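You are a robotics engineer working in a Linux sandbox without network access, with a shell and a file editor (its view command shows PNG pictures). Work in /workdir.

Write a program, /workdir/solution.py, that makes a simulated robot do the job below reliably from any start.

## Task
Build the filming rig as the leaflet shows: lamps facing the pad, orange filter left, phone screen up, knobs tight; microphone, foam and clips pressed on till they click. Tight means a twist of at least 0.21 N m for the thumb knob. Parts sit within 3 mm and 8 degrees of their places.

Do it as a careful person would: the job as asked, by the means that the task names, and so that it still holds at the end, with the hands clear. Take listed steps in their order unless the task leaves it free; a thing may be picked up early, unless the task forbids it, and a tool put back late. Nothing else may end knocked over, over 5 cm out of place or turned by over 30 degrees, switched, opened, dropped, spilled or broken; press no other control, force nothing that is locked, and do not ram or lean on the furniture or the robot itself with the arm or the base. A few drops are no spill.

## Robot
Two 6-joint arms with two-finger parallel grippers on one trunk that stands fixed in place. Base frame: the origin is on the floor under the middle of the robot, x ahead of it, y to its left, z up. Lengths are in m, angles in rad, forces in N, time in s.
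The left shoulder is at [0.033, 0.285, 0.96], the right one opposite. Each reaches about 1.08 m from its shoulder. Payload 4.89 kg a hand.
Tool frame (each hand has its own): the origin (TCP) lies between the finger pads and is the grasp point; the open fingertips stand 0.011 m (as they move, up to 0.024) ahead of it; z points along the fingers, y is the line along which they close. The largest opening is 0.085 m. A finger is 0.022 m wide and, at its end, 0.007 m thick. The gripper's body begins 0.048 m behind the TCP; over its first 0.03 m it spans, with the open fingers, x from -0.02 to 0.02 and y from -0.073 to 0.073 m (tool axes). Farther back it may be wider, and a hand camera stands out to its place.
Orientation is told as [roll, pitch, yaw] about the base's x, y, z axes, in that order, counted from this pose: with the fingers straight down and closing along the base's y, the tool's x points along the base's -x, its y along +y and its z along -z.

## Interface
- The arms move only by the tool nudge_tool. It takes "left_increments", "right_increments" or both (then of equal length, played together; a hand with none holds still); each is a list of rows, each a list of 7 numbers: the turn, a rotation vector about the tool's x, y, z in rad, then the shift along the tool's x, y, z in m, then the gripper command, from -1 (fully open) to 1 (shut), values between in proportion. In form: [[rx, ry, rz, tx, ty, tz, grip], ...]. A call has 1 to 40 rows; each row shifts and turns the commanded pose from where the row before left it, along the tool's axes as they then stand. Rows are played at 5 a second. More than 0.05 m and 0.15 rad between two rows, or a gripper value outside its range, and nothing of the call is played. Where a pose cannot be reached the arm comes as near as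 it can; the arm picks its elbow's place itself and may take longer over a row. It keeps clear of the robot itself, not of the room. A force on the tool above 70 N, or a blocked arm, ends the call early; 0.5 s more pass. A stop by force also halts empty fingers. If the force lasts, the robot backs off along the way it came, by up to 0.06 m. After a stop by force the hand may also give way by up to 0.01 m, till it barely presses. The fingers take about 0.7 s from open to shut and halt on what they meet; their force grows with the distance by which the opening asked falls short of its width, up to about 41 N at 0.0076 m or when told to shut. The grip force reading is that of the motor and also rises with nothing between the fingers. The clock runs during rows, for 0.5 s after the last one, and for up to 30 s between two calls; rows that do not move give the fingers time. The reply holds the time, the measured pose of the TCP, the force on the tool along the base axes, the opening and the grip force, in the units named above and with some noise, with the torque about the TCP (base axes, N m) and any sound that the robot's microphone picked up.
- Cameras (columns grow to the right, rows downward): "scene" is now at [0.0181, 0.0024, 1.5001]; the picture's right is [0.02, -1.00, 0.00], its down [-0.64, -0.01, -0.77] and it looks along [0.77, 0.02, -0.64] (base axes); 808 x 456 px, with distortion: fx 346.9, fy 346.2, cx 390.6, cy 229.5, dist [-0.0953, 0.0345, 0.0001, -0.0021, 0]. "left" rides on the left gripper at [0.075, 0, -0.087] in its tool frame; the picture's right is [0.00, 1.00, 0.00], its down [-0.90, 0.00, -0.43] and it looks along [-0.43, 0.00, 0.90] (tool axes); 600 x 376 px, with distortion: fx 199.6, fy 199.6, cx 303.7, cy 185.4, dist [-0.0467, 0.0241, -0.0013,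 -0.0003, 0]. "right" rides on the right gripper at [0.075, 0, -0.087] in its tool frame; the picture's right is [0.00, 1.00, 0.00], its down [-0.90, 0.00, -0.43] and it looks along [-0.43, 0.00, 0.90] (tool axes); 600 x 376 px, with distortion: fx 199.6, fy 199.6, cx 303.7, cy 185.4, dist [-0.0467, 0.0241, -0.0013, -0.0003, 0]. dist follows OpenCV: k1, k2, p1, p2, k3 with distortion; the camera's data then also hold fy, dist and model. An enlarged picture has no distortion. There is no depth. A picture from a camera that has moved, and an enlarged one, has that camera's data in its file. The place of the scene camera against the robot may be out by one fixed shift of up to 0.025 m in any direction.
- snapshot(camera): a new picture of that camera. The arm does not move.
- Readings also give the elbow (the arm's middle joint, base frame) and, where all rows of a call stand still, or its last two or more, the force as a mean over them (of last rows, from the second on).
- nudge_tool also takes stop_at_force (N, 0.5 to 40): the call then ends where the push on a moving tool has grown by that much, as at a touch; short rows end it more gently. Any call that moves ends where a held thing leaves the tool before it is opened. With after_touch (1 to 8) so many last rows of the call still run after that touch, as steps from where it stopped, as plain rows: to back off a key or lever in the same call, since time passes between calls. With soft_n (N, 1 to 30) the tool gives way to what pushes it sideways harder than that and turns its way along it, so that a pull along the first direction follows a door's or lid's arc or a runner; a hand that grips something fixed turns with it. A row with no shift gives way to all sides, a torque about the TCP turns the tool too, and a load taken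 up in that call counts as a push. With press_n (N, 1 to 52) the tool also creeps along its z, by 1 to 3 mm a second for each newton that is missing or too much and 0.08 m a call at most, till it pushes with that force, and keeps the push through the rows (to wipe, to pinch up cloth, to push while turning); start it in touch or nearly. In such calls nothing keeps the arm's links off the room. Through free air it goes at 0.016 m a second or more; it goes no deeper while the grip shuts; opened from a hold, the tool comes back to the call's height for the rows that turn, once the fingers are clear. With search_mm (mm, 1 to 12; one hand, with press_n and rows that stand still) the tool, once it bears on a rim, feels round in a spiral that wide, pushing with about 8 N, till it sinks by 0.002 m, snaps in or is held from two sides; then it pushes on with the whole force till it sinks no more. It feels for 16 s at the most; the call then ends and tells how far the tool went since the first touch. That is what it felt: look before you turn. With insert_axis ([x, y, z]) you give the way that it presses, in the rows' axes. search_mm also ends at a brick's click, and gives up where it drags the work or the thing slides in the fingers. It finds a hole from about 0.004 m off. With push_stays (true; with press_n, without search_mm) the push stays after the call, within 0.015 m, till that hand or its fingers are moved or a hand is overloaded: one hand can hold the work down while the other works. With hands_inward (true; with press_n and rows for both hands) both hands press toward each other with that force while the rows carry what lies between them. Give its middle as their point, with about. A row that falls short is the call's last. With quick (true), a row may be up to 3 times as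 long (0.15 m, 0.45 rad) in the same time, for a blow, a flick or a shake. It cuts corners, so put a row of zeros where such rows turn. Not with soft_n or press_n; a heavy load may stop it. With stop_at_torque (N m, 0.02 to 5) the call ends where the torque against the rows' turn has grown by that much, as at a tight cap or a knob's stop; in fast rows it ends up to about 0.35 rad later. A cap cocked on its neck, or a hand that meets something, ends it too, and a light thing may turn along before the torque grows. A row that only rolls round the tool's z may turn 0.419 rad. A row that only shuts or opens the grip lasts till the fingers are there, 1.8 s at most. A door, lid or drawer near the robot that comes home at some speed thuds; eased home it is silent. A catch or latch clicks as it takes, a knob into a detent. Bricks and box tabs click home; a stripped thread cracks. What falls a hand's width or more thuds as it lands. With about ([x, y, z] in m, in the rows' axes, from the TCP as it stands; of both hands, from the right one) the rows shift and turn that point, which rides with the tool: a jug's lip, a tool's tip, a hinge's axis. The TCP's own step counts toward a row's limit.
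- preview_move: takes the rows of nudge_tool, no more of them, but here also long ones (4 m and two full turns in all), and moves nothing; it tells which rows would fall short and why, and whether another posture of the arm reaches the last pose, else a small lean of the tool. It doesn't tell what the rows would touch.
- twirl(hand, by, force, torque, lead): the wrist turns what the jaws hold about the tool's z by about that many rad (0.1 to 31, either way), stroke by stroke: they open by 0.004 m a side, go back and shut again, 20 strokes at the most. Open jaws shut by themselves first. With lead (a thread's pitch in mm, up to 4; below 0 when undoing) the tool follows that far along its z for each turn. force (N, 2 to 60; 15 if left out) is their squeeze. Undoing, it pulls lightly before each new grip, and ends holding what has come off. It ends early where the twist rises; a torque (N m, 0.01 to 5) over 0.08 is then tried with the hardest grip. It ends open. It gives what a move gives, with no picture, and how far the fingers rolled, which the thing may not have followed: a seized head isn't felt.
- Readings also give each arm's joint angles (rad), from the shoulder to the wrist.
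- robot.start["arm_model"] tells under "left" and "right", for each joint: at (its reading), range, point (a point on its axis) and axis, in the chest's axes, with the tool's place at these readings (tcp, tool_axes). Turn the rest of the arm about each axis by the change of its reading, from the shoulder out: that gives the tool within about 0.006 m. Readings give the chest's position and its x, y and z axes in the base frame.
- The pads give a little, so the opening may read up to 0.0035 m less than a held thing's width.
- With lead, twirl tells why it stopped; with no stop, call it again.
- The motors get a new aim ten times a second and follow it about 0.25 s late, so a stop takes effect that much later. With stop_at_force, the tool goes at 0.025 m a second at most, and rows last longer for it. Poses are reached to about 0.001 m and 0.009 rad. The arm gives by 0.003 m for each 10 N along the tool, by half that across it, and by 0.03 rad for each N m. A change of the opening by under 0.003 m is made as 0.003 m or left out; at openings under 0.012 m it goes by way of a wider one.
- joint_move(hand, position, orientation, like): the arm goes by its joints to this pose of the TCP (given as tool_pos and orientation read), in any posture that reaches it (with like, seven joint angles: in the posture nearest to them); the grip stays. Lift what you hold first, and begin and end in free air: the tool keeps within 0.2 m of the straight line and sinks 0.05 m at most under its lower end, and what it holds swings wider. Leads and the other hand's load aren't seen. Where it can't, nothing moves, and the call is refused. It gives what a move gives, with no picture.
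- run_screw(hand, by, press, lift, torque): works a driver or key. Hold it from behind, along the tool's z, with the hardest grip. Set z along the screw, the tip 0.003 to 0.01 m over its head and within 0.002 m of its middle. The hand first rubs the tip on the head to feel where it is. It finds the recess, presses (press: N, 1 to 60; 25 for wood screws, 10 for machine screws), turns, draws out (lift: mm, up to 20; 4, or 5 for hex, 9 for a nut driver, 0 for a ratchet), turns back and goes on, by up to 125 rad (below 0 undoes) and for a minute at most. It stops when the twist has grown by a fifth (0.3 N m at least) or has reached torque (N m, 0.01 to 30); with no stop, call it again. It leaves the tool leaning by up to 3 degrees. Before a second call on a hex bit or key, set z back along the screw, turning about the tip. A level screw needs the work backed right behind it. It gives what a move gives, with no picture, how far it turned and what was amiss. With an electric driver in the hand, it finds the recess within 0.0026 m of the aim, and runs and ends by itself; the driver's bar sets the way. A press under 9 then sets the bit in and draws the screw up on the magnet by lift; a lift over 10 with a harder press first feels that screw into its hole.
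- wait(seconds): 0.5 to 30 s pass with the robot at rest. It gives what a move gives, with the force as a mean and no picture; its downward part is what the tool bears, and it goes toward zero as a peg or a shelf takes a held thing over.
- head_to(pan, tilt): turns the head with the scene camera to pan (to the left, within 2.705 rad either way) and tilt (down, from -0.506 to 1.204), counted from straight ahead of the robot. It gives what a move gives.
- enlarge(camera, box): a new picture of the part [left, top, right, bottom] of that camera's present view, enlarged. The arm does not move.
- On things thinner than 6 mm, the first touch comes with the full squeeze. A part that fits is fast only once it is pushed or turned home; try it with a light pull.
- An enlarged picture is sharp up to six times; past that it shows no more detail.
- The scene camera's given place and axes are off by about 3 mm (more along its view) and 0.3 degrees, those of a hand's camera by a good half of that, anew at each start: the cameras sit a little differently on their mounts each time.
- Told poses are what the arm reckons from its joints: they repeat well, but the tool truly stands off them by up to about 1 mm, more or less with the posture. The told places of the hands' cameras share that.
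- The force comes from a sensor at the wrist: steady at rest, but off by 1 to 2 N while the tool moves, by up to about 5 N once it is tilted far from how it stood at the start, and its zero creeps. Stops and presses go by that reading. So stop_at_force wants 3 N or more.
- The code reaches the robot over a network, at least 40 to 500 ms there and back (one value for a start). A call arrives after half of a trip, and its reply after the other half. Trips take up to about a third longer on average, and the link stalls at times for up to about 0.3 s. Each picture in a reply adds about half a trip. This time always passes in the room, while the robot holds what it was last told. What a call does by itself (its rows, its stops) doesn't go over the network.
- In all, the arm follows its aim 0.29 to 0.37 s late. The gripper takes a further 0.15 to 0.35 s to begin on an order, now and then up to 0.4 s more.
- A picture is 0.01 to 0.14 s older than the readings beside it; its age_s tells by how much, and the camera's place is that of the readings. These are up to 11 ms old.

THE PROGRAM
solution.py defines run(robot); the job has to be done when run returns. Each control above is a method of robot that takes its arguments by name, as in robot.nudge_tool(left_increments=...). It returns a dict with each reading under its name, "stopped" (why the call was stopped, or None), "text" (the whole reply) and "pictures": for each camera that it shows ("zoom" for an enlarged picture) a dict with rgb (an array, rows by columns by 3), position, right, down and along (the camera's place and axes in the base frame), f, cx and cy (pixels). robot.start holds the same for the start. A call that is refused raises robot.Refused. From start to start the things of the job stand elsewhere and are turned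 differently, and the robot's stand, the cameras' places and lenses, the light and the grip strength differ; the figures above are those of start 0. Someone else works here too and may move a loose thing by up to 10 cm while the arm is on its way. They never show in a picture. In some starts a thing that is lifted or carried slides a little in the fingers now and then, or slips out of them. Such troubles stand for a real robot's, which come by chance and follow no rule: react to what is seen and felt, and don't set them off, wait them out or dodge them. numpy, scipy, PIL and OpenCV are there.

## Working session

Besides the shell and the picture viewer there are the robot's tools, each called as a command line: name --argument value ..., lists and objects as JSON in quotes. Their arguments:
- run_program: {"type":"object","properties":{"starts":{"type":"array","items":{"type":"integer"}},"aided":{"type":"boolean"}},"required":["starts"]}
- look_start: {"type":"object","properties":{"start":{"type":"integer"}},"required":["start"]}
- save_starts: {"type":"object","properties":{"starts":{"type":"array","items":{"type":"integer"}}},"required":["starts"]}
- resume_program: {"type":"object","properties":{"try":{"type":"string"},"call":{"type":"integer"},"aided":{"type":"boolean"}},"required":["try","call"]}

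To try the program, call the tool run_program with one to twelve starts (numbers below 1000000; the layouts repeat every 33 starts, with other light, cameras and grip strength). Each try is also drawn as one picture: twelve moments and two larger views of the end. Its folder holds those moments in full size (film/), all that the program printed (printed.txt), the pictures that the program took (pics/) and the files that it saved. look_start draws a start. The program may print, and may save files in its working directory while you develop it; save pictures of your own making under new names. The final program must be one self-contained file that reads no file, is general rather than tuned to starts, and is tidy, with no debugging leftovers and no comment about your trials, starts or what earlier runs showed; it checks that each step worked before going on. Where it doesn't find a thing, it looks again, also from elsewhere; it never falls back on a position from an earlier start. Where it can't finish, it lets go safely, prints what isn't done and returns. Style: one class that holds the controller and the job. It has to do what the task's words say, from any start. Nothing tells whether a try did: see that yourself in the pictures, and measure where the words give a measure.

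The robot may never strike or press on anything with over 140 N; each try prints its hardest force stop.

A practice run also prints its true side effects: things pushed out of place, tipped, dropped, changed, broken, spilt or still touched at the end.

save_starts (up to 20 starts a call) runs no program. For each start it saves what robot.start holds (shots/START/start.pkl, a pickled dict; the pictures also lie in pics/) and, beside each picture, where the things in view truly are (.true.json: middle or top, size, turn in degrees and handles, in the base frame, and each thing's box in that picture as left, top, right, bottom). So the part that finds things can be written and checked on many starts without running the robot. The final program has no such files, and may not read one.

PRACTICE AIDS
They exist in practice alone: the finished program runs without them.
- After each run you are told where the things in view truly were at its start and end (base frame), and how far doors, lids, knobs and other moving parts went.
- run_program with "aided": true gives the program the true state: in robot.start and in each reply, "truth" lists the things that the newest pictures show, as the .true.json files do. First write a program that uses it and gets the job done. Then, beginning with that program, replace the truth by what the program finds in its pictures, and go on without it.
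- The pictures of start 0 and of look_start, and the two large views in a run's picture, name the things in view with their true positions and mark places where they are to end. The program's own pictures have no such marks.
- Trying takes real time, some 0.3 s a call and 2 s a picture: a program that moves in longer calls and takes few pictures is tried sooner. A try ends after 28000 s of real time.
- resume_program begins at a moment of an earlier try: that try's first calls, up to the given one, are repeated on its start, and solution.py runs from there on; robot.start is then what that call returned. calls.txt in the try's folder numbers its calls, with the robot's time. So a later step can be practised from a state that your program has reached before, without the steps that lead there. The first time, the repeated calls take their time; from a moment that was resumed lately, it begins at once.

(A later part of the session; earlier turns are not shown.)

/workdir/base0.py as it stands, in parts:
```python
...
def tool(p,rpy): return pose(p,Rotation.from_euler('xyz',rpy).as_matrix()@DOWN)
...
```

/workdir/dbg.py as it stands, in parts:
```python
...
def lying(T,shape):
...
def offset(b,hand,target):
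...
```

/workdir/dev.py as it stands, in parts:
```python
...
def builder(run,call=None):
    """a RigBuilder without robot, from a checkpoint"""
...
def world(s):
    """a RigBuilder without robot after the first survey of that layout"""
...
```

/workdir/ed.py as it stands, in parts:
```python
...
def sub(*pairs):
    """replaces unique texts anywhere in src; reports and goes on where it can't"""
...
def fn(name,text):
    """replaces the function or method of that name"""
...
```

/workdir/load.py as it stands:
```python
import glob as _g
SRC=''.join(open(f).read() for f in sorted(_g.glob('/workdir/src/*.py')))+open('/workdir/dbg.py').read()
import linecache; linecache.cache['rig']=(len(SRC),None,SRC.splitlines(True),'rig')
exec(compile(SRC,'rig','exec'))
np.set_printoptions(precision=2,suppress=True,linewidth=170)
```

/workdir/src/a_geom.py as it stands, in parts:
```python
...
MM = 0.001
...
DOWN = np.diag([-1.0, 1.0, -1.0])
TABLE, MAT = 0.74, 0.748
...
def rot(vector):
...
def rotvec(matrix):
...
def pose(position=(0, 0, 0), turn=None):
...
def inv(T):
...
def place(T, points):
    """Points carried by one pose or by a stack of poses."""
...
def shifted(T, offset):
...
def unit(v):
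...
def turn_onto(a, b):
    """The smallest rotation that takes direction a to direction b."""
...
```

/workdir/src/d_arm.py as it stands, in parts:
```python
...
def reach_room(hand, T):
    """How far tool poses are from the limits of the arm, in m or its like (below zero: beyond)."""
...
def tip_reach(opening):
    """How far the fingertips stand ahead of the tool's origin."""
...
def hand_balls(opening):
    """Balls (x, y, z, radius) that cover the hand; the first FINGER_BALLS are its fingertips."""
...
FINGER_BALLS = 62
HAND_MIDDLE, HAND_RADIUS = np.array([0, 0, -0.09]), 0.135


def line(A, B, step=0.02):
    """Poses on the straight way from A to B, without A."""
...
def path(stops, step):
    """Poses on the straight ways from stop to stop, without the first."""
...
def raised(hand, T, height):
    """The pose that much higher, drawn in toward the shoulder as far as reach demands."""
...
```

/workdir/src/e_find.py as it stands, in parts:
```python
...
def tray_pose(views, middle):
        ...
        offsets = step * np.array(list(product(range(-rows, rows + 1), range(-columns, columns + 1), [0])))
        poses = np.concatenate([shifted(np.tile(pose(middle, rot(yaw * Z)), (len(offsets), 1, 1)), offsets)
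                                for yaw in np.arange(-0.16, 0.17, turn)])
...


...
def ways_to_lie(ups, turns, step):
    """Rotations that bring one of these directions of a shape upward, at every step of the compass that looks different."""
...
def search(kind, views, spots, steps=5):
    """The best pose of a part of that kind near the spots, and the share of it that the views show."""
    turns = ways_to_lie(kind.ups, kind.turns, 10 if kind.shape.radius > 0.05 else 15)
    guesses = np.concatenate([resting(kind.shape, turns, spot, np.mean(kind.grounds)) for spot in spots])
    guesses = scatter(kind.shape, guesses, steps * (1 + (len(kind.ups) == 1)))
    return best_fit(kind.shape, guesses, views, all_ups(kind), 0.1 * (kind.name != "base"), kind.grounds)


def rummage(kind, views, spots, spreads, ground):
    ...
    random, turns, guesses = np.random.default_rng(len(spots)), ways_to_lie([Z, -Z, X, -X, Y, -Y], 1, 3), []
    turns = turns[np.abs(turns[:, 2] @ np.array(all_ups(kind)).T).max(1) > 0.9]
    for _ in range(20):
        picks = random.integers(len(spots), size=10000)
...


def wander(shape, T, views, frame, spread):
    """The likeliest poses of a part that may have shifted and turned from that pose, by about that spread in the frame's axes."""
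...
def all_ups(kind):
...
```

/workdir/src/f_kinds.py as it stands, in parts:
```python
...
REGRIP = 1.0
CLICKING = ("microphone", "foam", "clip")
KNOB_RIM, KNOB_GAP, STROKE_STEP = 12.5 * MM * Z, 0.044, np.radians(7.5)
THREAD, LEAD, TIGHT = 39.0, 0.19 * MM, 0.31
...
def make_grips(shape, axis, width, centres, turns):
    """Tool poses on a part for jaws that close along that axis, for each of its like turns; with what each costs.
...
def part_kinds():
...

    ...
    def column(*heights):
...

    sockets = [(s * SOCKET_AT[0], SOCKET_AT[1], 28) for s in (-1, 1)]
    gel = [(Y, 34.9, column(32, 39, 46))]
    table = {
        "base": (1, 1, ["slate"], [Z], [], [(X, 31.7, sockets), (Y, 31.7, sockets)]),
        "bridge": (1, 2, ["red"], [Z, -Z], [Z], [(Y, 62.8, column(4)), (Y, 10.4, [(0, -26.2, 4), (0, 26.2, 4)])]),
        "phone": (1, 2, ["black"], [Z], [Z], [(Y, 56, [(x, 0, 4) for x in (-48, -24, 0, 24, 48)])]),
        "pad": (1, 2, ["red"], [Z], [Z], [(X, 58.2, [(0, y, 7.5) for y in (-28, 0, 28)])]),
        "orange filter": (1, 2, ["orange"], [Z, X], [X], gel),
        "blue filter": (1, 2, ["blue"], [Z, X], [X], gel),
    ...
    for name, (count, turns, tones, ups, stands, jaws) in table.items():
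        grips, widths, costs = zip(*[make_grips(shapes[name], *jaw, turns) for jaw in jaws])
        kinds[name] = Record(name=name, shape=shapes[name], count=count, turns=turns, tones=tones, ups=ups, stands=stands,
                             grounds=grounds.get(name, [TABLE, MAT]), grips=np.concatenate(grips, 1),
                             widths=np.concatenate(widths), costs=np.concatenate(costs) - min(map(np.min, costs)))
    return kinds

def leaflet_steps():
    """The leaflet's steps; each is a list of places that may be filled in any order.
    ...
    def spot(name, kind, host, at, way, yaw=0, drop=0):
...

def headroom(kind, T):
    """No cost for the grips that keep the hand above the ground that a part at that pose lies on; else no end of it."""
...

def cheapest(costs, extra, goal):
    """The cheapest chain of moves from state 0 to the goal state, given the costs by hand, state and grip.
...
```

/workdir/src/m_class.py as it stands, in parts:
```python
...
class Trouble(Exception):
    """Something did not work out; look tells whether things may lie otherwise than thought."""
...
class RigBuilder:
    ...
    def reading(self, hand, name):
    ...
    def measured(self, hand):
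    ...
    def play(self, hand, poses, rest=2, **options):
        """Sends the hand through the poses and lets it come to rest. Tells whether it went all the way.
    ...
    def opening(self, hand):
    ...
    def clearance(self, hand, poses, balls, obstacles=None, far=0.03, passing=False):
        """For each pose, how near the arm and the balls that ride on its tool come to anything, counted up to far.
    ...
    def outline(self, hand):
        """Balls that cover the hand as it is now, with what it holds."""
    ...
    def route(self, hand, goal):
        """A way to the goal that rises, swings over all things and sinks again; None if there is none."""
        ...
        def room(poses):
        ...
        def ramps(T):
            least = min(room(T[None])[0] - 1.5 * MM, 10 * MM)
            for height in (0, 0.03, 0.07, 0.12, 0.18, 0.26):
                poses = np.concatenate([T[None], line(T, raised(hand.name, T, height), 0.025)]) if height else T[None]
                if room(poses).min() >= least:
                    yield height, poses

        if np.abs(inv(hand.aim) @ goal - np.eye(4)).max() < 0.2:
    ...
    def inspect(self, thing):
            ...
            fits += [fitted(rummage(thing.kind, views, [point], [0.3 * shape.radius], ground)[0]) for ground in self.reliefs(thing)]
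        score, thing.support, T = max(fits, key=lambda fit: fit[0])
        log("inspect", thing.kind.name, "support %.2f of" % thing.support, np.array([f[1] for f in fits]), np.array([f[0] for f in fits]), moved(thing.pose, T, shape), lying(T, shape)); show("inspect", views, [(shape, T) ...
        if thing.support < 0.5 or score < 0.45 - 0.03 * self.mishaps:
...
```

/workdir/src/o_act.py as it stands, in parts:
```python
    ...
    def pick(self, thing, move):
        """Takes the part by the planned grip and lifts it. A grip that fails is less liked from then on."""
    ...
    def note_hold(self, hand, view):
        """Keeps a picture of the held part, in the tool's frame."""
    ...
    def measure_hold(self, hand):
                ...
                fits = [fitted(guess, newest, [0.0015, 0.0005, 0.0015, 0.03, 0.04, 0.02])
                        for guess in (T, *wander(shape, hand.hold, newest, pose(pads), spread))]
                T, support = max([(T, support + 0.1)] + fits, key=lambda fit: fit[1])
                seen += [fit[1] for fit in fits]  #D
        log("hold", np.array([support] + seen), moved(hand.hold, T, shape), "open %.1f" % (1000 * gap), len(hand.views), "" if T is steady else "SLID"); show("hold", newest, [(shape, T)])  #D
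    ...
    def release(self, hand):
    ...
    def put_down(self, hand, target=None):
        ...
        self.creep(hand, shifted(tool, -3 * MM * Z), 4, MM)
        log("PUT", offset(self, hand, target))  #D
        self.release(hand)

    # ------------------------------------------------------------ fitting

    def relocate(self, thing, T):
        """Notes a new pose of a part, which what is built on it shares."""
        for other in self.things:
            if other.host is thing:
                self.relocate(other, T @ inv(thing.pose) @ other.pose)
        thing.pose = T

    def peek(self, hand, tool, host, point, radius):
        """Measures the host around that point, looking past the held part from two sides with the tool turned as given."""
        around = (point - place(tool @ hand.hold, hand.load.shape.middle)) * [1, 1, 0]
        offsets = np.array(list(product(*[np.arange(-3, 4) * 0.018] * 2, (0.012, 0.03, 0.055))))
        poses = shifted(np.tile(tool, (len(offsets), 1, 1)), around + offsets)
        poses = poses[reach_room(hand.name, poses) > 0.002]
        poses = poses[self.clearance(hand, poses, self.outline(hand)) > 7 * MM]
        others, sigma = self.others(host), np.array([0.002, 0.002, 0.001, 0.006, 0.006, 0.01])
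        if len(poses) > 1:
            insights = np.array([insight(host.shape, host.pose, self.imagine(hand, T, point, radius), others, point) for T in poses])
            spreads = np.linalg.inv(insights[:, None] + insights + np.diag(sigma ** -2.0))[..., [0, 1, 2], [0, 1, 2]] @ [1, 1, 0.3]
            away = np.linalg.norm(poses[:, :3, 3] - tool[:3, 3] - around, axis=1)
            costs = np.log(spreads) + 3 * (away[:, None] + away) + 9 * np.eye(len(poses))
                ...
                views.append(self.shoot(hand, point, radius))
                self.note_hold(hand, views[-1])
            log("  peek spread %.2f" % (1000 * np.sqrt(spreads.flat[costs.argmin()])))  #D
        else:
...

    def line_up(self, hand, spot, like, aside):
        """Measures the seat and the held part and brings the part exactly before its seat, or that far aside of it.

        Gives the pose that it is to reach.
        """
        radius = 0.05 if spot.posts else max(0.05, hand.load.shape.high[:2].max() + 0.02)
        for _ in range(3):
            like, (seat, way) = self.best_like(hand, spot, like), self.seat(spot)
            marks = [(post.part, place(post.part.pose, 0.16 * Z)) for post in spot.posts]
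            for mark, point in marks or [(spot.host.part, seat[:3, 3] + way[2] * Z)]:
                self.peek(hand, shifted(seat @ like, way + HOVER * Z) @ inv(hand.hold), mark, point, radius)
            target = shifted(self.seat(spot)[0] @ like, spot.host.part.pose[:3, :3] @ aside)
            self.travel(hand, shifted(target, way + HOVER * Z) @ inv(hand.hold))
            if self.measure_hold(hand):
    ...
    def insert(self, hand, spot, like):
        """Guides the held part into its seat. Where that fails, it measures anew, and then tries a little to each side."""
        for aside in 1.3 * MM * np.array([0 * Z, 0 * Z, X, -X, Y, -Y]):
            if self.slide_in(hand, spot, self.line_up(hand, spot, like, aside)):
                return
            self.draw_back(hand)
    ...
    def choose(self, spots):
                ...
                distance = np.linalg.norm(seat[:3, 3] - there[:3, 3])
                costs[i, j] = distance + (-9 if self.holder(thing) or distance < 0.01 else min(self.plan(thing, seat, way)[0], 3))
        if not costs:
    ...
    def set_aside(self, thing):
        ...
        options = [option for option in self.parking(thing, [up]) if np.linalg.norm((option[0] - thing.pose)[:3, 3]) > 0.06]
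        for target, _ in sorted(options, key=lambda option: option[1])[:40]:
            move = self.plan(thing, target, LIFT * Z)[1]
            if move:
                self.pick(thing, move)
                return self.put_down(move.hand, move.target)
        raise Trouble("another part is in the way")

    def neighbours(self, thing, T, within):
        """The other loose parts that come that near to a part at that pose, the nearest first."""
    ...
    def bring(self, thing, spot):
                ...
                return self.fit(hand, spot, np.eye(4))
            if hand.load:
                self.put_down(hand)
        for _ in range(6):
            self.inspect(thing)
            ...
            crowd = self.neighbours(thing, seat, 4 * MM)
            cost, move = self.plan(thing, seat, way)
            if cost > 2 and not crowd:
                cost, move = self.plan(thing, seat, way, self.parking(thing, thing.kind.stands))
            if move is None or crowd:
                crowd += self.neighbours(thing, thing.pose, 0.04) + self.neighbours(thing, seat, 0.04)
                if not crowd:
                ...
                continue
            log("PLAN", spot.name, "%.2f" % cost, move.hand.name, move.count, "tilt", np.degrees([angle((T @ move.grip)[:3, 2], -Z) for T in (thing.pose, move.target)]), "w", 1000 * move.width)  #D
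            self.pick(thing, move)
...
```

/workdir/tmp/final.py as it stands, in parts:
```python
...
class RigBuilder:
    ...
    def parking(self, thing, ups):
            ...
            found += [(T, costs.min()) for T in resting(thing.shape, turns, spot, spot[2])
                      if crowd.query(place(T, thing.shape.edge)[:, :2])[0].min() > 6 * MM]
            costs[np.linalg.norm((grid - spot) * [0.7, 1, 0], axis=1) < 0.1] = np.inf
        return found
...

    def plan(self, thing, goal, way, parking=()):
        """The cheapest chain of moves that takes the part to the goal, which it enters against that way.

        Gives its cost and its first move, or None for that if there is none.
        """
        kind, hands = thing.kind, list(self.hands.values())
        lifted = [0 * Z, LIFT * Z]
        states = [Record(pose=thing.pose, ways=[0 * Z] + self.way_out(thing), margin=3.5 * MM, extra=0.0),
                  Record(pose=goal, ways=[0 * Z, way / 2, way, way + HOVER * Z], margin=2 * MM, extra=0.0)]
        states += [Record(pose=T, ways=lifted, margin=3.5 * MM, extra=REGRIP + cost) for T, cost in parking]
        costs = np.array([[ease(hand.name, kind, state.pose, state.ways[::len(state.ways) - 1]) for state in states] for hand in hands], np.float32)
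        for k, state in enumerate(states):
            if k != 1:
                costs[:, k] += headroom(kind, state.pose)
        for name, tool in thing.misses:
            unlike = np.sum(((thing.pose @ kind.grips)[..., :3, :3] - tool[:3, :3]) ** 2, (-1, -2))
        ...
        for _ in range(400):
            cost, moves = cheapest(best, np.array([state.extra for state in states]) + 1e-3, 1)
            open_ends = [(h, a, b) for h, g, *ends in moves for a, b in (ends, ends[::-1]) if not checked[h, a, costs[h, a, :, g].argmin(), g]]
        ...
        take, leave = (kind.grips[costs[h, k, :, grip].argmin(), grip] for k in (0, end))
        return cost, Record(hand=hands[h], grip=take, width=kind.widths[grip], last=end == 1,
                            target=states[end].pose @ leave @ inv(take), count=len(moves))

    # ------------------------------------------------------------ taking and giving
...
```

```bash
cd /workdir && cat ed.py && cat dbg.py | head -80 && sed -n 92,140p src/d_arm.py
```

```text
import re,glob
def _where(test):
    hits=[p for p in sorted(glob.glob('/workdir/src/*.py')) if test(open(p).read())]
    return hits[0] if len(hits)==1 else None
def sub(*pairs):
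    """replaces unique texts anywhere in src; reports and goes on where it can't"""
    for a,b in zip(pairs[::2],pairs[1::2]):
        p=_where(lambda s:a in s)
        if not p or open(p).read().count(a)!=1: print('!! NOT REPLACED:',a[:150]); continue
        s=open(p).read(); open(p,'w').write(s.replace(a,b))
def fn(name,text):
    """replaces the function or method of that name"""
    pat=r'(?m)^( *)def '+name+r'\('; p=_where(lambda s:re.search(pat,s))
    if not p: print('!! NO FUNCTION',name); return
    s=open(p).read(); m=re.search(pat,s)
    e=re.search(r'\n\n+(?= {0,%d}\S)'%len(m[1]),s[m.end():])
    end=m.end()+e.start() if e else len(s.rstrip('\n'))
    open(p,'w').write(s[:m.start()]+text.strip('\n')+s[end:] if text.strip() else s[:m.start()]+s[end:].lstrip('\n'))
# executed after the sources in dev runs: logging, overlays, checkpoints
import os,pickle,time,json,traceback,re
_TRUTH=[]; _LOG=None; _N=[0]; _CALLS=[0]; _T=[0.0]; _T0=time.time(); TRY=os.path.basename(os.getcwd())
def log(*a):
    global _LOG
    if _LOG is None: _LOG=open(f'/workdir/logs/{TRY}.log' if 'start' in TRY else os.devnull,'w',buffering=1)
    print('%4d %5.0f'%(_CALLS[0],_T[0]),*[('%.2f'%x if isinstance(x,float) else x) for x in a],file=_LOG)
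def moved(A,B,shape):
    return 'd %s r %s'%(((place(B,shape.middle)-place(A,shape.middle))*1000).round(1),np.degrees(rotvec(B[:3,:3]@A[:3,:3].T)).round(1))
def lying(T,shape):
    return 'at %s up %s low %.1f'%((place(T,shape.middle)*1000).round(),T[2,:3].round(2),1000*place(T,shape.corners)[:,2].min())
def offset(b,hand,target):
    T=inv(target)@b.measured(hand)@hand.hold
    return 'off %s r %s F %s'%((T[:3,3]*1000).round(1),np.degrees(rotvec(T[:3,:3])).round(1),np.round(b.reply.get(hand.name+'_mean force',b.reply[hand.name+'_ft_force']),1))
def brief(b,hand,goal):
    M=b.measured(hand); r=b.reply
    extra=[k+'='+str(v).replace('the force on the tool changed by as much as was asked','FORCE').replace("; the commanded pose now lies on the row's line, as far along as the tool got",'') for k,v in r.items() if v and not k.startswith(('left','right','chest','head','stopped in')) and k not in('text','pictures','time_s','truth')]
    return 'miss %s %s F %s open %.1f %s'%(((M[:3,3]-goal[:3,3])*1000).round(1),np.degrees(rotvec(M[:3,:3]@goal[:3,:3].T)).round(1),np.round(r[hand.name+'_ft_force'],1),1000*r[hand.name+'_opening'],' '.join(extra))
def show(tag,views,things,others=()):
    if 'start' not in TRY: return
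    os.makedirs('ov',exist_ok=True)
    for k,view in enumerate(views):
        im=np.ascontiguousarray(view.rgb[...,::-1])
        for j,(sh,T) in enumerate(things):
            i=visible_edges(sh,T,view,others)
            for u,v in project(view,place(T,sh.edge[i]))[0]: cv2.circle(im,(int(u*8),int(v*8)),8,((0,255,0),(255,0,255))[j%2],-1,cv2.LINE_AA,3)
        cv2.putText(im,'%s %d %s'%(TRY,_CALLS[0],tag),(3,14),0,.5,(0,0,0),3); cv2.putText(im,'%s %d %s'%(TRY,_CALLS[0],tag),(3,14),0,.5,(0,255,255))
        cv2.imwrite('ov/%04d_%s%d.jpg'%(_CALLS[0],tag,k),im,[1,88])
    if _TRUTH: json.dump(_TRUTH[-len(views)-2*(tag=='survey'):],open('ov/%04d_%s.json'%(_CALLS[0],tag),'w'))
    if tag!='knob': pickle.dump(([dict(rgb=cv2.imencode('.png',v.rgb)[1],pose=v.pose,f=v.f,centre=v.centre,tool=v.tool,blockers=[T for _,T in v.blockers]) for v in views],[T for _,T in things]),open('ov/%04d_%s.pkl'%(_CALLS[0],tag),'wb'))
class _P(pickle.Pickler):
    def persistent_id(s,o): return s.ids.get(id(o))
def _table(b):
    t={'kind:'+n:k for n,k in b.kinds.items()}; t.update({'shape:'+n:k.shape for n,k in b.kinds.items()}); t.update({'model:'+n:k for n,k in b.models.items()}); return t
def checkpoint(b,name):
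    log('==== checkpoint',name,'real %.0f cpu %.0f'%(time.time()-_T0,time.process_time()))
    if 'start' not in TRY: return
    os.makedirs('ck',exist_ok=True)
    p=_P(open('ck/%d.pkl'%_CALLS[0],'wb')); p.ids={id(v):k for k,v in _table(b).items()}
    p.dump({k:v for k,v in vars(b).items() if k not in('robot','kinds','models')})
    return name==(open('/workdir/stopat').read().strip() if os.path.exists('/workdir/stopat') else None)
def restore(b,f):
    t=_table(b); u=type('U',(pickle.Unpickler,),dict(persistent_load=lambda s,k:t[k]))(open(f,'rb')); vars(b).update(u.load())
class Proxy:
    def __init__(s,r): s.r=r; s.start=r.start; s.Refused=r.Refused
    def __getattr__(s,n):
        def f(**k):
            _CALLS[0]+=1; r=getattr(s.r,n)(**k); _T[0]=r.get('time_s',_T[0])
            m=re.findall(r'(?im)^.*(?:sound|heard|click|thud|crack).*$',r['text'])
            if 'truth' in r and n=='enlarge': _TRUTH.append([t for t in r['truth']]); del _TRUTH[:-20]
            if m: log('   HEARD',[x[:200] for x in m])
            return r
        return f
def run(robot):
    R=json.load(open('/workdir/resume.json')) if os.path.exists('/workdir/resume.json') else {}
    s=TRY.split('start')[-1]
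    try:
        if s in R and robot.start.get('time_s',1)>0:
            b=RigBuilder.__new__(RigBuilder); b.robot=Proxy(robot); b.kinds,b.models=part_kinds(),fixture_shapes()
            restore(b,'/workdir/runs/%s/ck/%d.pkl'%tuple(R[s])); _CALLS[0]=R[s][1]
            for st,new in zip(b.steps,leaflet_steps()):
                for a,c in zip(st,new): vars(a).update({k:v for k,v in vars(c).items() if k not in('host','part','posts','fast')})
        else: b=RigBuilder(Proxy(robot))
        b.build()
        checkpoint(b,'end')
    except SystemExit: pass
    except Exception:
        log(traceback.format_exc()); print(traceback.format_exc()[-300:])
def line(A, B, step=0.02):
    """Poses on the straight way from A to B, without A."""
    shift, turn = B[:3, 3] - A[:3, 3], rotvec(B[:3, :3] @ A[:3, :3].T)
    count = int(max(np.linalg.norm(shift) / step, np.linalg.norm(turn) / (5 * step))) + 1
    return np.array([pose(A[:3, 3] + k * shift, rot(k * turn) @ A[:3, :3]) for k in np.arange(1, count + 1) / count])


def path(stops, step):
    """Poses on the straight ways from stop to stop, without the first."""
    return np.concatenate([line(A, B, step) for A, B in zip(stops, stops[1:])])


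def swing(hand, A, B):
    """Poses on the way from A to B by the joints, without A; it starts and ends gently."""
    qa, qb = joints_of(hand, A)[0], joints_of(hand, B)[0]
    probe = arm_at(hand, np.linspace(qa, qb, 21))[0]
    steps = inv(probe[:-1]) @ probe[1:]
    count = int(26 * max(np.linalg.norm(steps[:, :3, 3], axis=1).max() / 0.045,
                         np.linalg.norm(rotvec(steps[:, :3, :3]), axis=1).max() / 0.14)) + 1
    share = np.arange(1, count + 1) / count
    share -= 0.045 * np.sin(2 * np.pi * share)
    return np.concatenate([arm_at(hand, qa + share[:-1, None] * (qb - qa))[0], B[None]])


def raised(hand, T, height):
    """The pose that much higher, drawn in toward the shoulder as far as reach demands."""
    inward = unit((SHOULDER * [1, SIDE[hand], 1] - T[:3, 3]) * [1, 1, 0])
    options = np.array([shifted(T, height * Z + back * inward) for back in np.arange(0, 0.3, 0.01)])
    return options[np.argmax(reach_room(hand, options) >= min(0.004, reach_room(hand, T)))]


def gap_to(shape, T, points, radii, far=0.05):
    """The distance of each ball from a thing, counted up to far."""
    local = place(inv(T), points)
    gaps = np.linalg.norm(np.maximum(np.maximum(shape.low - local, local - shape.high), 0), axis=-1) - radii
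    near = gaps < far
    exact = depths(shape, local[near]).min(-1) - np.broadcast_to(radii, gaps.shape)[near]
    gaps[near] = np.where(exact + np.broadcast_to(radii, gaps.shape)[near] > 0, np.maximum(exact, gaps[near]), exact)
    return np.minimum(gaps, far)
```

```bash
cd /workdir && cat > tmp/e.py <<'E'
import sys; sys.path.insert(0,'/workdir')
from ed import *
sub('''CLICKING = ("microphone", "foam", "clip")
''','''CLICKING, FLAT, LOFTY = ("microphone", "foam", "clip"), ("pad", "bridge", "phone"), ("bridge", "phone")
''',
'''    sockets = [(s * SOCKET_AT[0], SOCKET_AT[1], 28) for s in (-1, 1)]
    gel = [(Y, 34.9, column(32, 39, 46))]
    table = {
        "base": (1, 1, ["slate"], [Z], [], [(X, 31.7, sockets), (Y, 31.7, sockets)]),
        "bridge": (1, 2, ["red"], [Z, -Z], [Z], [(Y, 62.8, column(4)), (Y, 10.4, [(0, -26.2, 4), (0, 26.2, 4)])]),
        "phone": (1, 2, ["black"], [Z], [Z], [(Y, 56, [(x, 0, 4) for x in (-48, -24, 0, 24, 48)])]),
        "pad": (1, 2, ["red"], [Z], [Z], [(X, 58.2, [(0, y, 7.5) for y in (-28, 0, 28)])]),
''','''    def pairs(z, *places):
        return [(s * x, s * y, z) for x, y in places for s in (-1, 1)]

    gel, rails, arms = [(Y, 34.9, column(32, 39, 46))], pairs(3.75, (0, 26.2)), pairs(3.75, (82, 0), (112, 0))
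    table = {
        "base": (1, 1, ["slate"], [Z], [], []),
        "bridge": (1, 2, ["red"], [Z, -Z], [Z],
                   [(Y, 62.8, column(4)), (Y, 10.4, rails), (Y, 26, arms), (Z, 7.5, rails[1:] + arms[1::2] + [(82, 7, 3.75), (82, -7, 3.75)])]),
        "phone": (1, 2, ["black"], [Z, -Z], [Z],
                  [(Y, 56, column(4) + pairs(4, (24, 0), (48, 0))), (Z, 9, [(0, 20, 4.5), (50, 20, 4.5), (50, -20, 4.5)])]),
        "pad": (1, 2, ["red"], [Z, -Z], [Z],
                [(X, 58.2, column(7.5) + pairs(7.5, (0, 22), (0, 44))), (Z, 13, [(20, 0, 6.5), (20, 44, 6.5), (-20, 44, 6.5)])]),
''',
'''        grips, widths, costs = zip(*[make_grips(shapes[name], *jaw, turns) for jaw in jaws])
        kinds[name] = Record(name=name, shape=shapes[name], count=count, turns=turns, tones=tones, ups=ups, stands=stands,
                             grounds=grounds.get(name, [TABLE, MAT]), grips=np.concatenate(grips, 1),
                             widths=np.concatenate(widths), costs=np.concatenate(costs) - min(map(np.min, costs)))
''','''        kind = kinds[name] = Record(name=name, shape=shapes[name], count=count, turns=turns, tones=tones, ups=ups,
                                    stands=stands, grounds=grounds.get(name, [TABLE, MAT]))
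        if jaws:
            grips, widths, costs = zip(*[make_grips(kind.shape, *jaw, turns) for jaw in jaws])
            kind.grips, kind.widths = np.concatenate(grips, 1), np.concatenate(widths)
            kind.costs = np.concatenate(costs) - min(map(np.min, costs))
''',
'''    turns = ways_to_lie(kind.ups, kind.turns, 10 if kind.shape.radius > 0.05 else 15)
''','''    ups = [Z] if kind.name in ("pad", "phone") else kind.ups
    turns = ways_to_lie(ups, kind.turns, 10 if kind.shape.radius > 0.05 else 15)
''',
'steps * (1 + (len(kind.ups) == 1)))','steps * (1 + (len(ups) == 1)))',
'''    turns = turns[np.abs(turns[:, 2] @ np.array(all_ups(kind)).T).max(1) > 0.9]
''','''    turns = np.repeat(turns, np.where(np.abs(turns[:, 2] @ np.array(all_ups(kind)).T).max(1) > 0.9, 6, 1), 0)
''',
'''        score, thing.support, T = max(fits, key=lambda fit: fit[0])
''','''        if thing.kind.name in FLAT:
            fits.append(fitted(max(fits, key=lambda fit: fit[0])[2] @ pose(2 * shape.skin[:, 2].mean() * Z, rot(np.pi * X))))
        score, thing.support, T = max(fits, key=lambda fit: fit[0] + 0.005 * fit[2][2, 2])
''',
'''            for height in (0, 0.03, 0.07, 0.12, 0.18, 0.26):
                poses = np.concatenate([T[None], line(T, raised(hand.name, T, height), 0.025)]) if height else T[None]
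                if room(poses).min() >= least:
                    yield height, poses
''','''            for back, height in product((0, 0.07, 0.14), (0, 0.03, 0.07, 0.12, 0.18, 0.26)):
                stops = [T] + [T @ pose(-back * Z)] * (back > 0)
                stops += [raised(hand.name, stops[-1], height)] * (height > 0)
                poses = np.concatenate([T[None]] + [line(A, B, 0.025) for A, B in zip(stops, stops[1:])])
                if room(poses).min() >= least and not (back and reach_room(hand.name, poses).min() < 0):
                    yield back + height, poses
                    if height > 0.2:
                        return
''',
'''                        for guess in (T, *wander(shape, hand.hold, newest, pose(pads), spread))]
                T, support = max([(T, support + 0.1)] + fits, key=lambda fit: fit[1])
''','''                        for guess in (T, shifted(T, spread[2] * Z), *wander(shape, hand.hold, newest, pose(pads), spread))]
                T, support = max([(T, support + min(0.1, 0.4 * (1 - support)))] + fits, key=lambda fit: fit[1])
''',
'min(self.plan(thing, seat, way)[0], 3)','min(self.plan(thing, [(seat, 0)], way)[0], 3)',
'''        log("PUT", offset(self, hand, target))  #D
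        self.release(hand)
''','''        log("PUT", offset(self, hand, target))  #D
        if thing.kind.name in FLAT and abs(target[2, 2]) < 0.95:
            self.let_down(hand)
        else:
            self.release(hand)

    def let_down(self, hand):
        """Lets go of a flat part that leans on an edge. Where it can turn between the pads, the hand first guides it down."""
        thing, T = hand.load, self.measured(hand) @ hand.hold
        fall = rotvec(turn_onto(T[:3, 2] * np.sign(T[2, 2]), Z))
        if abs(unit(fall) @ hand.aim[:3, 1]) > 0.9:
            pads = np.array([(x * MM, 0, tip_reach(hand.width) - 4 * MM) for x in (-8, 0, 8)])
            pad = pads[np.abs(place(inv(hand.hold), pads) - thing.shape.middle)[:, 2].argmin()]
            rise = rotvec(turn_onto(hand.aim[:3, 2], -Z))
            poses = np.array([pose(place(tipped(thing.shape, T, k * fall) @ inv(hand.hold), pad), rot(k * rise) @ hand.aim[:3, :3])
                              for k in np.linspace(0, 0.85, 30)]) @ pose(-pad)
            free = (reach_room(hand.name, poses) > 0) & (self.clearance(hand, poses, hand_balls(hand.width + 0.01)) > 2 * MM)
            hand.load = None
            self.play(hand, poses[np.minimum.accumulate(free)], stop_at_force=15)
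            log("LET DOWN", np.minimum.accumulate(free).sum(), self.reading(hand, "ft_force"), 1000 * self.opening(hand))  #D
            hand.load = thing
        self.release(hand)
        thing.pose = tipped(thing.shape, T, fall)
''',
'''def headroom(kind, T):''','''def tipped(shape, T, turn):
    """The pose after a turn, given as a rotation vector, about the lowest corner; of several, the one that it tips toward."""
    corners = place(T, shape.corners)
    return moved_by(T, np.r_[0 * Z, turn], corners[(corners @ (0.1 * np.cross(turn, Z) - Z)).argmax()])


def upper_end(kind, T):
    """No cost for the grips near the top of a leaning part, which can then sink past the hand; else no end of it."""
    return np.where((T @ kind.grips)[..., 2, 3] > place(T, kind.shape.corners)[:, 2].max() - 0.015, 0, np.inf)


def headroom(kind, T):''',
'''            if move is None or crowd:
                crowd +=''','''            if move is None and spot.kind in FLAT and thing.pose[2, 2] < 0.8:
                move = self.plan_turning(thing)
            if move is None or crowd:
                crowd +=''',
'''            cost, move = self.plan(thing, seat, way)
            if cost > 2 and not crowd:
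                cost, move = self.plan(thing, seat, way, self.parking(thing, thing.kind.stands))
''','''            cost, move = self.plan(thing, [(seat, 0)], way)
            if cost > 2 and not crowd:
                cost, move = self.plan(thing, [(seat, 0)], way, self.parking(thing, thing.kind.stands))
''',
'''            self.pick(thing, move)
            if move.last:
                return self.fit(move.hand, spot, inv(seat) @ move.target)
            self.put_down(move.hand, move.target)
''','''            like = inv(seat) @ move.target
            last = np.linalg.norm(like[:3, 3]) < MM
            if last and spot.kind in LOFTY:
                self.find_seat(move.hand, spot, like, inv(move.grip))
            self.pick(thing, move)
            if last:
                return self.fit(move.hand, spot, like)
            self.put_down(move.hand, move.target)
''',
'''        for aside in 1.3 * MM * np.array([0 * Z, 0 * Z, X, -X, Y, -Y]):
            if self.slide_in(hand, spot, self.line_up(hand, spot, like, aside)):
''','''        for attempt, aside in enumerate(1.3 * MM * np.array([0 * Z, 0 * Z, X, -X, Y, -Y])):
            if self.slide_in(hand, spot, self.line_up(hand, spot, like, aside, attempt or spot.kind not in LOFTY)):
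''',
'''        around = (point - place(tool @ hand.hold, hand.load.shape.middle)) * [1, 1, 0]
''','',
'(len(offsets), 1, 1)), around + offsets)','(len(offsets), 1, 1)), offsets)',
'- tool[:3, 3] - around, axis=1)','- tool[:3, 3], axis=1)',
'''                self.note_hold(hand, views[-1])
''','''                if hand.load:
                    self.note_hold(hand, views[-1])
''',
'"""Measures the host around that point, looking past the held part from two sides with the tool turned as given."""',
'"""Measures the host around that point from two places near that pose of the tool, past what the hand holds."""',
'''    def line_up(self, hand, spot, like, aside):
        """Measures the seat and the held part and brings the part exactly before its seat, or that far aside of it.

        Gives the pose that it is to reach.
        """
        radius = 0.05 if spot.posts else max(0.05, hand.load.shape.high[:2].max() + 0.02)
        for _ in range(3):
            like, (seat, way) = self.best_like(hand, spot, like), self.seat(spot)
            marks = [(post.part, place(post.part.pose, 0.16 * Z)) for post in spot.posts]
            for mark, point in marks or [(spot.host.part, seat[:3, 3] + way[2] * Z)]:
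                self.peek(hand, shifted(seat @ like, way + HOVER * Z) @ inv(hand.hold), mark, point, radius)
            target = shifted(self.seat(spot)[0] @ like, spot.host.part.pose[:3, :3] @ aside)
''','''    def find_seat(self, hand, spot, like, hold):
        """Measures what a part is to sit on, with the tool turned as it is when it brings the part in that hold."""
        (seat, way), shape = self.seat(spot), self.kinds[spot.kind].shape
        T = shifted(seat @ like, way + HOVER * Z)
        radius = 0.05 if spot.posts else max(0.05, shape.high[:2].max() + 0.02)
        marks = [(post.part, place(post.part.pose, 0.16 * Z)) for post in spot.posts]
        for mark, point in marks or [(spot.host.part, seat[:3, 3] + way[2] * Z)]:
            self.peek(hand, shifted(T, (point - place(T, shape.middle)) * [1, 1, 0]) @ inv(hold), mark, point, radius)

    def line_up(self, hand, spot, like, aside, peeking):
        """Measures the held part, and the seat if peeking, and brings the part exactly before its seat, or that far aside.

        Gives the pose that it is to reach.
        """
        for _ in range(3):
            like = self.best_like(hand, spot, like)
            if peeking:
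                self.find_seat(hand, spot, like, hand.hold)
            seat, way = self.seat(spot)
            target = shifted(seat @ like, spot.host.part.pose[:3, :3] @ aside)
''',
'''        for target, _ in sorted(options, key=lambda option: option[1])[:40]:
            move = self.plan(thing, target, LIFT * Z)[1]
            if move:
                self.pick(thing, move)
                return self.put_down(move.hand, move.target)
        raise Trouble("another part is in the way")
''','''        move = self.plan(thing, options, LIFT * Z)[1]
        if move is None:
            raise Trouble("another part is in the way")
        self.pick(thing, move)
        self.put_down(move.hand, move.target)
''',
'''    def plan(self, thing, goal, way, parking=()):
        """The cheapest chain of moves that takes the part to the goal, which it enters against that way.

        Gives its cost and its first move, or None for that if there is none.
        """''','''    def plan(self, thing, goals, way, parking=(), leaning=False):
        """The cheapest chain of moves that takes the part to one of the goals, which it enters against that way.

        Goals and parking are poses with what they cost. Gives the chain's cost and its first move, or None if there is none.
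        """''',
'''margin=3.5 * MM, extra=0.0),
                  Record(pose=goal, ways=[0 * Z, way / 2, way, way + HOVER * Z], margin=2 * MM, extra=0.0)]
''','''margin=3.5 * MM, extra=0.0)]
        states += [Record(pose=T, ways=[0 * Z, way / 2, way, way + HOVER * Z], margin=2 * MM, extra=cost) for T, cost in goals]
''',
'''            if k != 1:
                costs[:, k] += headroom(kind, state.pose)
''','''            costs[:, k] += headroom(kind, state.pose) + (upper_end(kind, state.pose) if leaning and 0 < k <= len(goals) else 0)
''',
'+ 1e-3, 1)','+ 1e-3, len(goals))',
'''width=kind.widths[grip], last=end == 1,
                            target=states[end].pose @ leave @ inv(take), count=len(moves))
''','''width=kind.widths[grip], target=states[end].pose @ leave @ inv(take),
                            count=len(moves))

    def plan_turning(self, thing):
        """The first move that brings a flat part right side up by leaning it on an edge, from where it is let down."""
        goals = [(tipped(thing.shape, T, lean * T[:3, :3] @ axis), cost + lean)
                 for (T, cost), axis, lean in product(self.parking(thing, [Z]), (X, -X, Y, -Y), (0.6, 1.0, 1.2))]
        return self.plan(thing, goals, LIFT * Z, self.parking(thing, [-Z]), leaning=True)[1]
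''')
fn('cheapest','''
def cheapest(costs, extra, goals):
    """The cheapest chain of moves from state 0 to one of so many states after it, given the costs by hand, state and grip.

    Gives its cost and its moves as (hand, grip, from, to).
    """
    left = np.full(len(extra), np.inf)
    left[1:goals + 1] = extra[1:goals + 1]
    for _ in range(3):
        held = (costs + left[:, None]).min(1)
        left = np.minimum(left, (costs + held[:, None]).min((0, 2)) + extra)
    moves, state = [], 0
    while not 0 < state <= goals and left[0] < np.inf:
        hand, grip = np.unravel_index((costs[:, state] + (costs + left[:, None]).min(1)).argmin(), costs[:, 0].shape)
        moves.append((hand, grip, state, (costs[hand, :, grip] + left).argmin()))
        state = moves[-1][3]
    return left[0], moves
''')
sub('''HAND_MIDDLE, HAND_RADIUS = np.array([0, 0, -0.09]), 0.135
''','')
E
python tmp/e.py; grep -n "HAND_MIDDLE\|HAND_RADIUS\|\.last\|def turn_onto" -A0 src/*.py plantest.py; sed -n '/def turn_onto/,/^$/p' src/a_geom.py; sed -n '/^def builder/,$p' dev.py; ls runs/024_start29/ck runs/022_start11/ck | tr '\n' ' '
```

```text
src/a_geom.py:71:def turn_onto(a, b):
--
plantest.py:5:    return '%s%d/%d%s'%(m.hand.name[0].upper(),np.degrees(angle(a[:3,2],-Z)),np.degrees(angle(c[:3,2],-Z)),'' if m.last else '>')
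--
plantest.py:18:                if m.last: break
def turn_onto(a, b):
    """The smallest rotation that takes direction a to direction b."""
    axis = np.cross(a, b)
    if np.linalg.norm(axis) < 1e-9:
        axis = np.cross(a, X if abs(a[0]) < 0.9 else Y)
    return rot(unit(axis) * angle(a, b))

def builder(run,call=None):
    """a RigBuilder without robot, from a checkpoint"""
    if not _K: _K.extend([part_kinds(),fixture_shapes()])
    d=glob.glob(f'/workdir/runs/{run}*/ck')[0]; n=sorted(int(f[:-4]) for f in os.listdir(d))
    b=RigBuilder.__new__(RigBuilder); b.kinds,b.models=_K
    restore(b,f'{d}/{n[-1] if call is None else max(k for k in n if k<=call)}.pkl'); return b

def world(s):
    """a RigBuilder without robot after the first survey of that layout"""
    if not _K: _K.extend([part_kinds(),fixture_shapes()])
    d=pickle.load(open(f'/workdir/data/w{s}.pkl','rb')); b=RigBuilder.__new__(RigBuilder); b.kinds,b.models=_K
    b.things=[Record(kind=k,shape=k.shape,pose=None,support=0.0,host=None,hint=None,misses=[],pressed=False) for k in b.kinds.values() for _ in range(k.count)]
    for t,T in zip(b.things,d.pop('poses')): t.pose=T
    b.fixtures=[Record(shape=b.models[n],pose=T) for n,T in zip(('left tray','right tray','leaflet'),d.pop('fix'))]; vars(b).update(d)
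    b.steps=leaflet_steps(); b.base=b.steps[0][0].part=b.things[0]; b.steps[0][0].fast=True; b.decoys=[]; b.mishaps=0
    b.hands={n:Record(name=n,gap=FULL_OPEN,load=None,aim=PARKED[n]) for n in SIDE}; b.opening=lambda h:h.gap
    return b
runs/022_start11/ck: 0.pkl 129.pkl 164.pkl 204.pkl 239.pkl 264.pkl 312.pkl 347.pkl 373.pkl 398.pkl 486.pkl 533.pkl 568.pkl 597.pkl 628.pkl 693.pkl 70.pkl 722.pkl 792.pkl 809.pkl 854.pkl 858.pkl 910.pkl 914.pkl 918.pkl 964.pkl 968.pkl 97.pkl 974.pkl  runs/024_start29/ck: 0.pkl 106.pkl 167.pkl 194.pkl 221.pkl 251.pkl 277.pkl 312.pkl 346.pkl 353.pkl 382.pkl 411.pkl 416.pkl 432.pkl 472.pkl 49.pkl 512.pkl 516.pkl 520.pkl 560.pkl 564.pkl 570.pkl 75.pkl 
```

```bash
cd /workdir && cat > tmp/e.py <<'E'
import sys; sys.path.insert(0,'/workdir')
from ed import *
sub('''            like = inv(seat) @ move.target
            last = np.linalg.norm(like[:3, 3]) < MM
            if last and spot.kind in LOFTY:
                self.find_seat(move.hand, spot, like, inv(move.grip))
            self.pick(thing, move)
            if last:
                return self.fit(move.hand, spot, like)
''','''            if move.last and spot.kind in LOFTY:
                self.find_seat(move.hand, spot, inv(seat) @ move.target, inv(move.grip))
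            self.pick(thing, move)
            if move.last:
                return self.fit(move.hand, spot, inv(seat) @ move.target)
''','''                            count=len(moves))
''','''                            last=end <= len(goals) and not leaning)
''','move.hand.name, move.count, "tilt"','move.hand.name, move.last, "tilt"')
E
python tmp/e.py; sed -i 's/b\.plan(t,seat,/b.plan(t,[(seat,0)],/g' plantest.py; cat plantest.py; cat > tmp/t.py <<'E'
import time; t0=time.time()
from dev import *
def tell(b,name):
    t=next(t for t in b.things if t.kind.name==name); spot=next(s for st in b.steps for s in st if s.kind==name); seat,way=b.goal(spot)
    for k in range(3):
        t0=time.time(); c,m=b.plan(t,[(seat,0)],way); t1=time.time()
        if c>2: c,m=b.plan(t,[(seat,0)],way,b.parking(t,t.kind.stands))
        t2=time.time()
        if m is None and t.pose[2,2]<.8: m=b.plan_turning(t)
        print(name,lying(t.pose,t.shape),'%.2f'%c,'times %.1f %.1f %.1f'%(t1-t0,t2-t1,time.time()-t2),end=' ')
        if m is None: print('NONE'); return
        print(m.hand.name,m.last,'tilt',np.degrees([angle((T@m.grip)[:3,2],-Z) for T in (t.pose,m.target)]).round(),'w',1000*m.width,'tip',np.round(1000*place(m.grip,tip_reach(m.width)*Z)),'->',lying(m.target,t.shape))
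        m.hand.gap=m.width+.014; print('  route',b.route(m.hand,t.pose@m.grip@pose(-APPROACH*Z)) is not None)
        if m.last: return
        T=m.target; t.pose=tipped(t.shape,T,rotvec(turn_onto(T[:3,2]*np.sign(T[2,2]),Z))) if abs(T[2,2])<.95 else T
def B(run,call):
    b=builder(run,call); b.opening=lambda h:h.gap
    for n,h in b.hands.items(): h.aim=PARKED[n]; h.load=None
    return b
b=B('024_start29',516); print(time.time()-t0,{n:k.grips.shape[:2] for n,k in b.kinds.items() if n!='base'})
tell(b,'bridge')
tell(B('022_start11',858),'phone')
for name,run,call in (('bridge','024_start29',411),('phone','022_start11',792),('pad','024_start29',0),('phone','024_start26',811),('bridge','024_start26',435)):
    b=B(run,call) if call else world(29); t=next(t for t in b.things if t.kind.name==name)
    t.pose=sorted(b.parking(t,[-Z]),key=lambda o:o[1])[3][0]; tell(b,name)
E
OMP_NUM_THREADS=1 python tmp/t.py
```

```text
"""plantest.py RUN..: plans the whole job offline from the first checkpoints of these runs"""
from dev import *
def desc(t,m):
    a,c=t.pose@m.grip,m.target@m.grip
    return '%s%d/%d%s'%(m.hand.name[0].upper(),np.degrees(angle(a[:3,2],-Z)),np.degrees(angle(c[:3,2],-Z)),'' if m.last else '>')
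def whole(b):
    txt=[]
    for step in b.steps[1:]:
        while any(sp.part is None for sp in step):
            try: t,sp=b.choose([sp for sp in step if sp.part is None])
            except Trouble: txt.append('LOST '+step[0].kind); return txt
            goal,way=b.seat(sp); d=''
            for k in range(4):
                c,m=b.plan(t,goal,way)
                if c>2: c,m=b.plan(t,goal,way,b.parking(t,t.kind.stands))
                if m is None: d+='FAIL'; break
                d+=desc(t,m); t.pose=m.target
                if m.last: break
            t.pose=goal; t.host=sp.host.part; sp.part=t; sp.fast=True
            if d not in('L0/0','R0/0'): txt.append('%s %s'%(sp.kind[:3],d))
    return txt
if __name__=='__main__':
  for s in sys.argv[1:]:
    t0=time.time(); b=world(s); txt=whole(b)
    print(s,'%.0fs'%(time.time()-t0),' '.join(txt),flush=True)
12.132823705673218 {'bridge': (2, 3973), 'phone': (2, 4073), 'pad': (2, 4082), 'orange filter': (2, 1529), 'blue filter': (2, 1529), 'upright': (4, 802), 'microphone': (18, 536), 'clip': (2, 1670), 'foam': (18, 576), 'battery': (2, 3413), 'lamp': (1, 3816), 'knob': (18, 576)}
bridge at [718.  65. 793.] up [0.17 0.95 0.28] low 749.0 inf times 0.1 0.4 4.0 left False tilt [17. 36.] w 7.5 tip [-4. 13.  4.] -> at [638. 597. 774.] up [-0.    0.84  0.54] low 740.0
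  route True
bridge at [638. 575. 746.] up [-0. -0.  1.] low 740.0 inf times 0.2 0.5 0.0 NONETraceback (most recent call last):
  File "/workdir/tmp/t.py", line 22, in <module>
    tell(B('022_start11',858),'phone')
    ~~~~^^^^^^^^^^^^^^^^^^^^^^^^^^^^^^
  File "/workdir/tmp/t.py", line 4, in tell
    t=next(t for t in b.things if t.kind.name==name); spot=next(s for st in b.steps for s in st if s.kind==name); seat,way=b.goal(spot)
                                                                                                                           ~~~~~~^^^^^^
  File "rig", line 1782, in goal
    return shifted(seat, spot.drop), way - spot.drop
                         ^^^^^^^^^
AttributeError: 'types.SimpleNamespace' object has no attribute 'drop'
```

```bash
cd /workdir && cat > tmp/e.py <<'E'
import sys; sys.path.insert(0,'/workdir')
from ed import *
fn('plan_turning','''
    def plan_turning(self, thing, seat, way):
        """The first move that brings a flat part right side up, handy for its seat: it is leant on an edge and let down."""
        start, goals = thing.pose, []
        for T, cost in self.parking(thing, [Z]):
            thing.pose = T
            cost += min(self.plan(thing, [(seat, 0)], way)[0], 8)
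            goals += [(tipped(thing.shape, T, lean * T[:3, :3] @ axis), cost + lean)
                      for axis, lean in product((X, -X, Y, -Y), (0.6, 1.0, 1.2))]
        thing.pose = start
        return self.plan(thing, goals, LIFT * Z, self.parking(thing, [-Z]), leaning=True)[1]
''')
sub('self.plan_turning(thing)','self.plan_turning(thing, seat, way)',
'''                      if crowd.query(place(T, thing.shape.edge)[:, :2])[0].min() > 6 * MM]
''','''                      for outline in [place(T, thing.shape.edge)[:, :2]]
                      if crowd.query(outline)[0].min() > 6 * MM and outline[:, 1].max() < self.wall - 0.02]
''')
E
python tmp/e.py; sed -i 's/b.plan(t,goal,way/b.plan(t,[(goal,0)],way/g; s/goal,way=b.seat(sp)/goal,way=b.goal(sp)/' plantest.py; sed -i 's/b.plan_turning(t)/b.plan_turning(t,seat,way)/' tmp/t.py
cat >> dev.py <<'E'
_builder=builder
def builder(run,call=None):
    b=_builder(run,call); b.opening=lambda h:h.gap
    for st,new in zip(b.steps,leaflet_steps()):
        for a,c in zip(st,new): vars(a).update({k:v for k,v in vars(c).items() if k not in('host','part','posts','fast')})
    return b
E
OMP_NUM_THREADS=1 python tmp/t.py
```

```text
13.249675750732422 {'bridge': (2, 3973), 'phone': (2, 4073), 'pad': (2, 4082), 'orange filter': (2, 1529), 'blue filter': (2, 1529), 'upright': (4, 802), 'microphone': (18, 536), 'clip': (2, 1670), 'foam': (18, 576), 'battery': (2, 3413), 'lamp': (1, 3816), 'knob': (18, 576)}
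bridge at [718.  65. 793.] up [0.17 0.95 0.28] low 749.0 inf times 0.1 0.3 5.2 right False tilt [17. 36.] w 7.5 tip [-4. 13.  4.] -> at [ 638. -486.  774.] up [-0.    0.84  0.54] low 740.0
  route True
bridge at [ 638. -465.  746.] up [-0. -0.  1.] low 740.0 1.51 times 0.1 0.0 0.0 right True tilt [0. 0.] w 62.8 tip [0. 0. 2.] -> at [775.  76. 909.] up [ 0. -0.  1.] low 902.4
  route True
phone at [764.  22. 766.] up [-0.    0.05 -1.  ] low 759.7 inf times 0.0 0.6 15.6 NONE
bridge at [778. 445. 754.] up [ 0.  0. -1.] low 748.0 inf times 0.0 0.2 5.8 left False tilt [15. 15.] w 26.000000000000004 tip [81.  0.  9.] -> at [ 858. -245.  754.] up [-0. -0. -1.] low 748.0
  route True
bridge at [ 858. -245.  754.] up [-0. -0. -1.] low 748.0 inf times 0.0 0.3 3.8 right False tilt [45. 66.] w 26.000000000000004 tip [104.  -0.   3.] -> at [ 953. -465.  858.] up [ 0.93 -0.    0.36] low 740.0
  route True
bridge at [ 868. -465.  746.] up [-0.  0.  1.] low 740.0 1.50 times 0.1 0.0 0.0 right True tilt [0. 0.] w 62.8 tip [0. 0. 2.] -> at [775.  73. 908.] up [-0.  0.  1.] low 902.3
  route True
phone at [ 636. -455.  744.] up [ 0.  0. -1.] low 740.0 inf times 0.0 0.5 10.9 right False tilt [60. 51.] w 56.0 tip [46. -0. -2.] -> at [ 600. -477.  798.] up [ 0.93 -0.    0.36] low 738.4
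  route True
phone at [ 637. -455.  742.] up [0. 0. 1.] low 737.2 2.51 times 0.1 0.5 0.0 right True tilt [0. 0.] w 56.0 tip [0. 0. 5.] -> at [754.  71. 914.] up [ 0.01 -0.01  1.  ] low 908.6
  route True
pad at [638. 575. 746.] up [ 0.  0. -1.] low 740.0 inf times 0.0 0.4 13.5 NONE
phone at [ 737. -362.  744.] up [ 0.  0. -1.] low 740.0 inf times 0.0 0.6 11.6 right False tilt [60. 51.] w 56.0 tip [-46.   0.  -2.] -> at [780.  48. 798.] up [-0.93  0.    0.36] low 738.4
  route True
phone at [737.  48. 742.] up [-0.  0.  1.] low 737.2 4.84 times 0.1 0.9 0.0 left True tilt [15. 15.] w 56.0 tip [42.  0.  7.] -> at [938. 165. 914.] up [ 0.   -0.01  1.  ] low 909.0
  route True
bridge at [887. 668. 746.] up [ 0.  0. -1.] low 740.0 inf times 0.0 0.5 8.5 NONE
```

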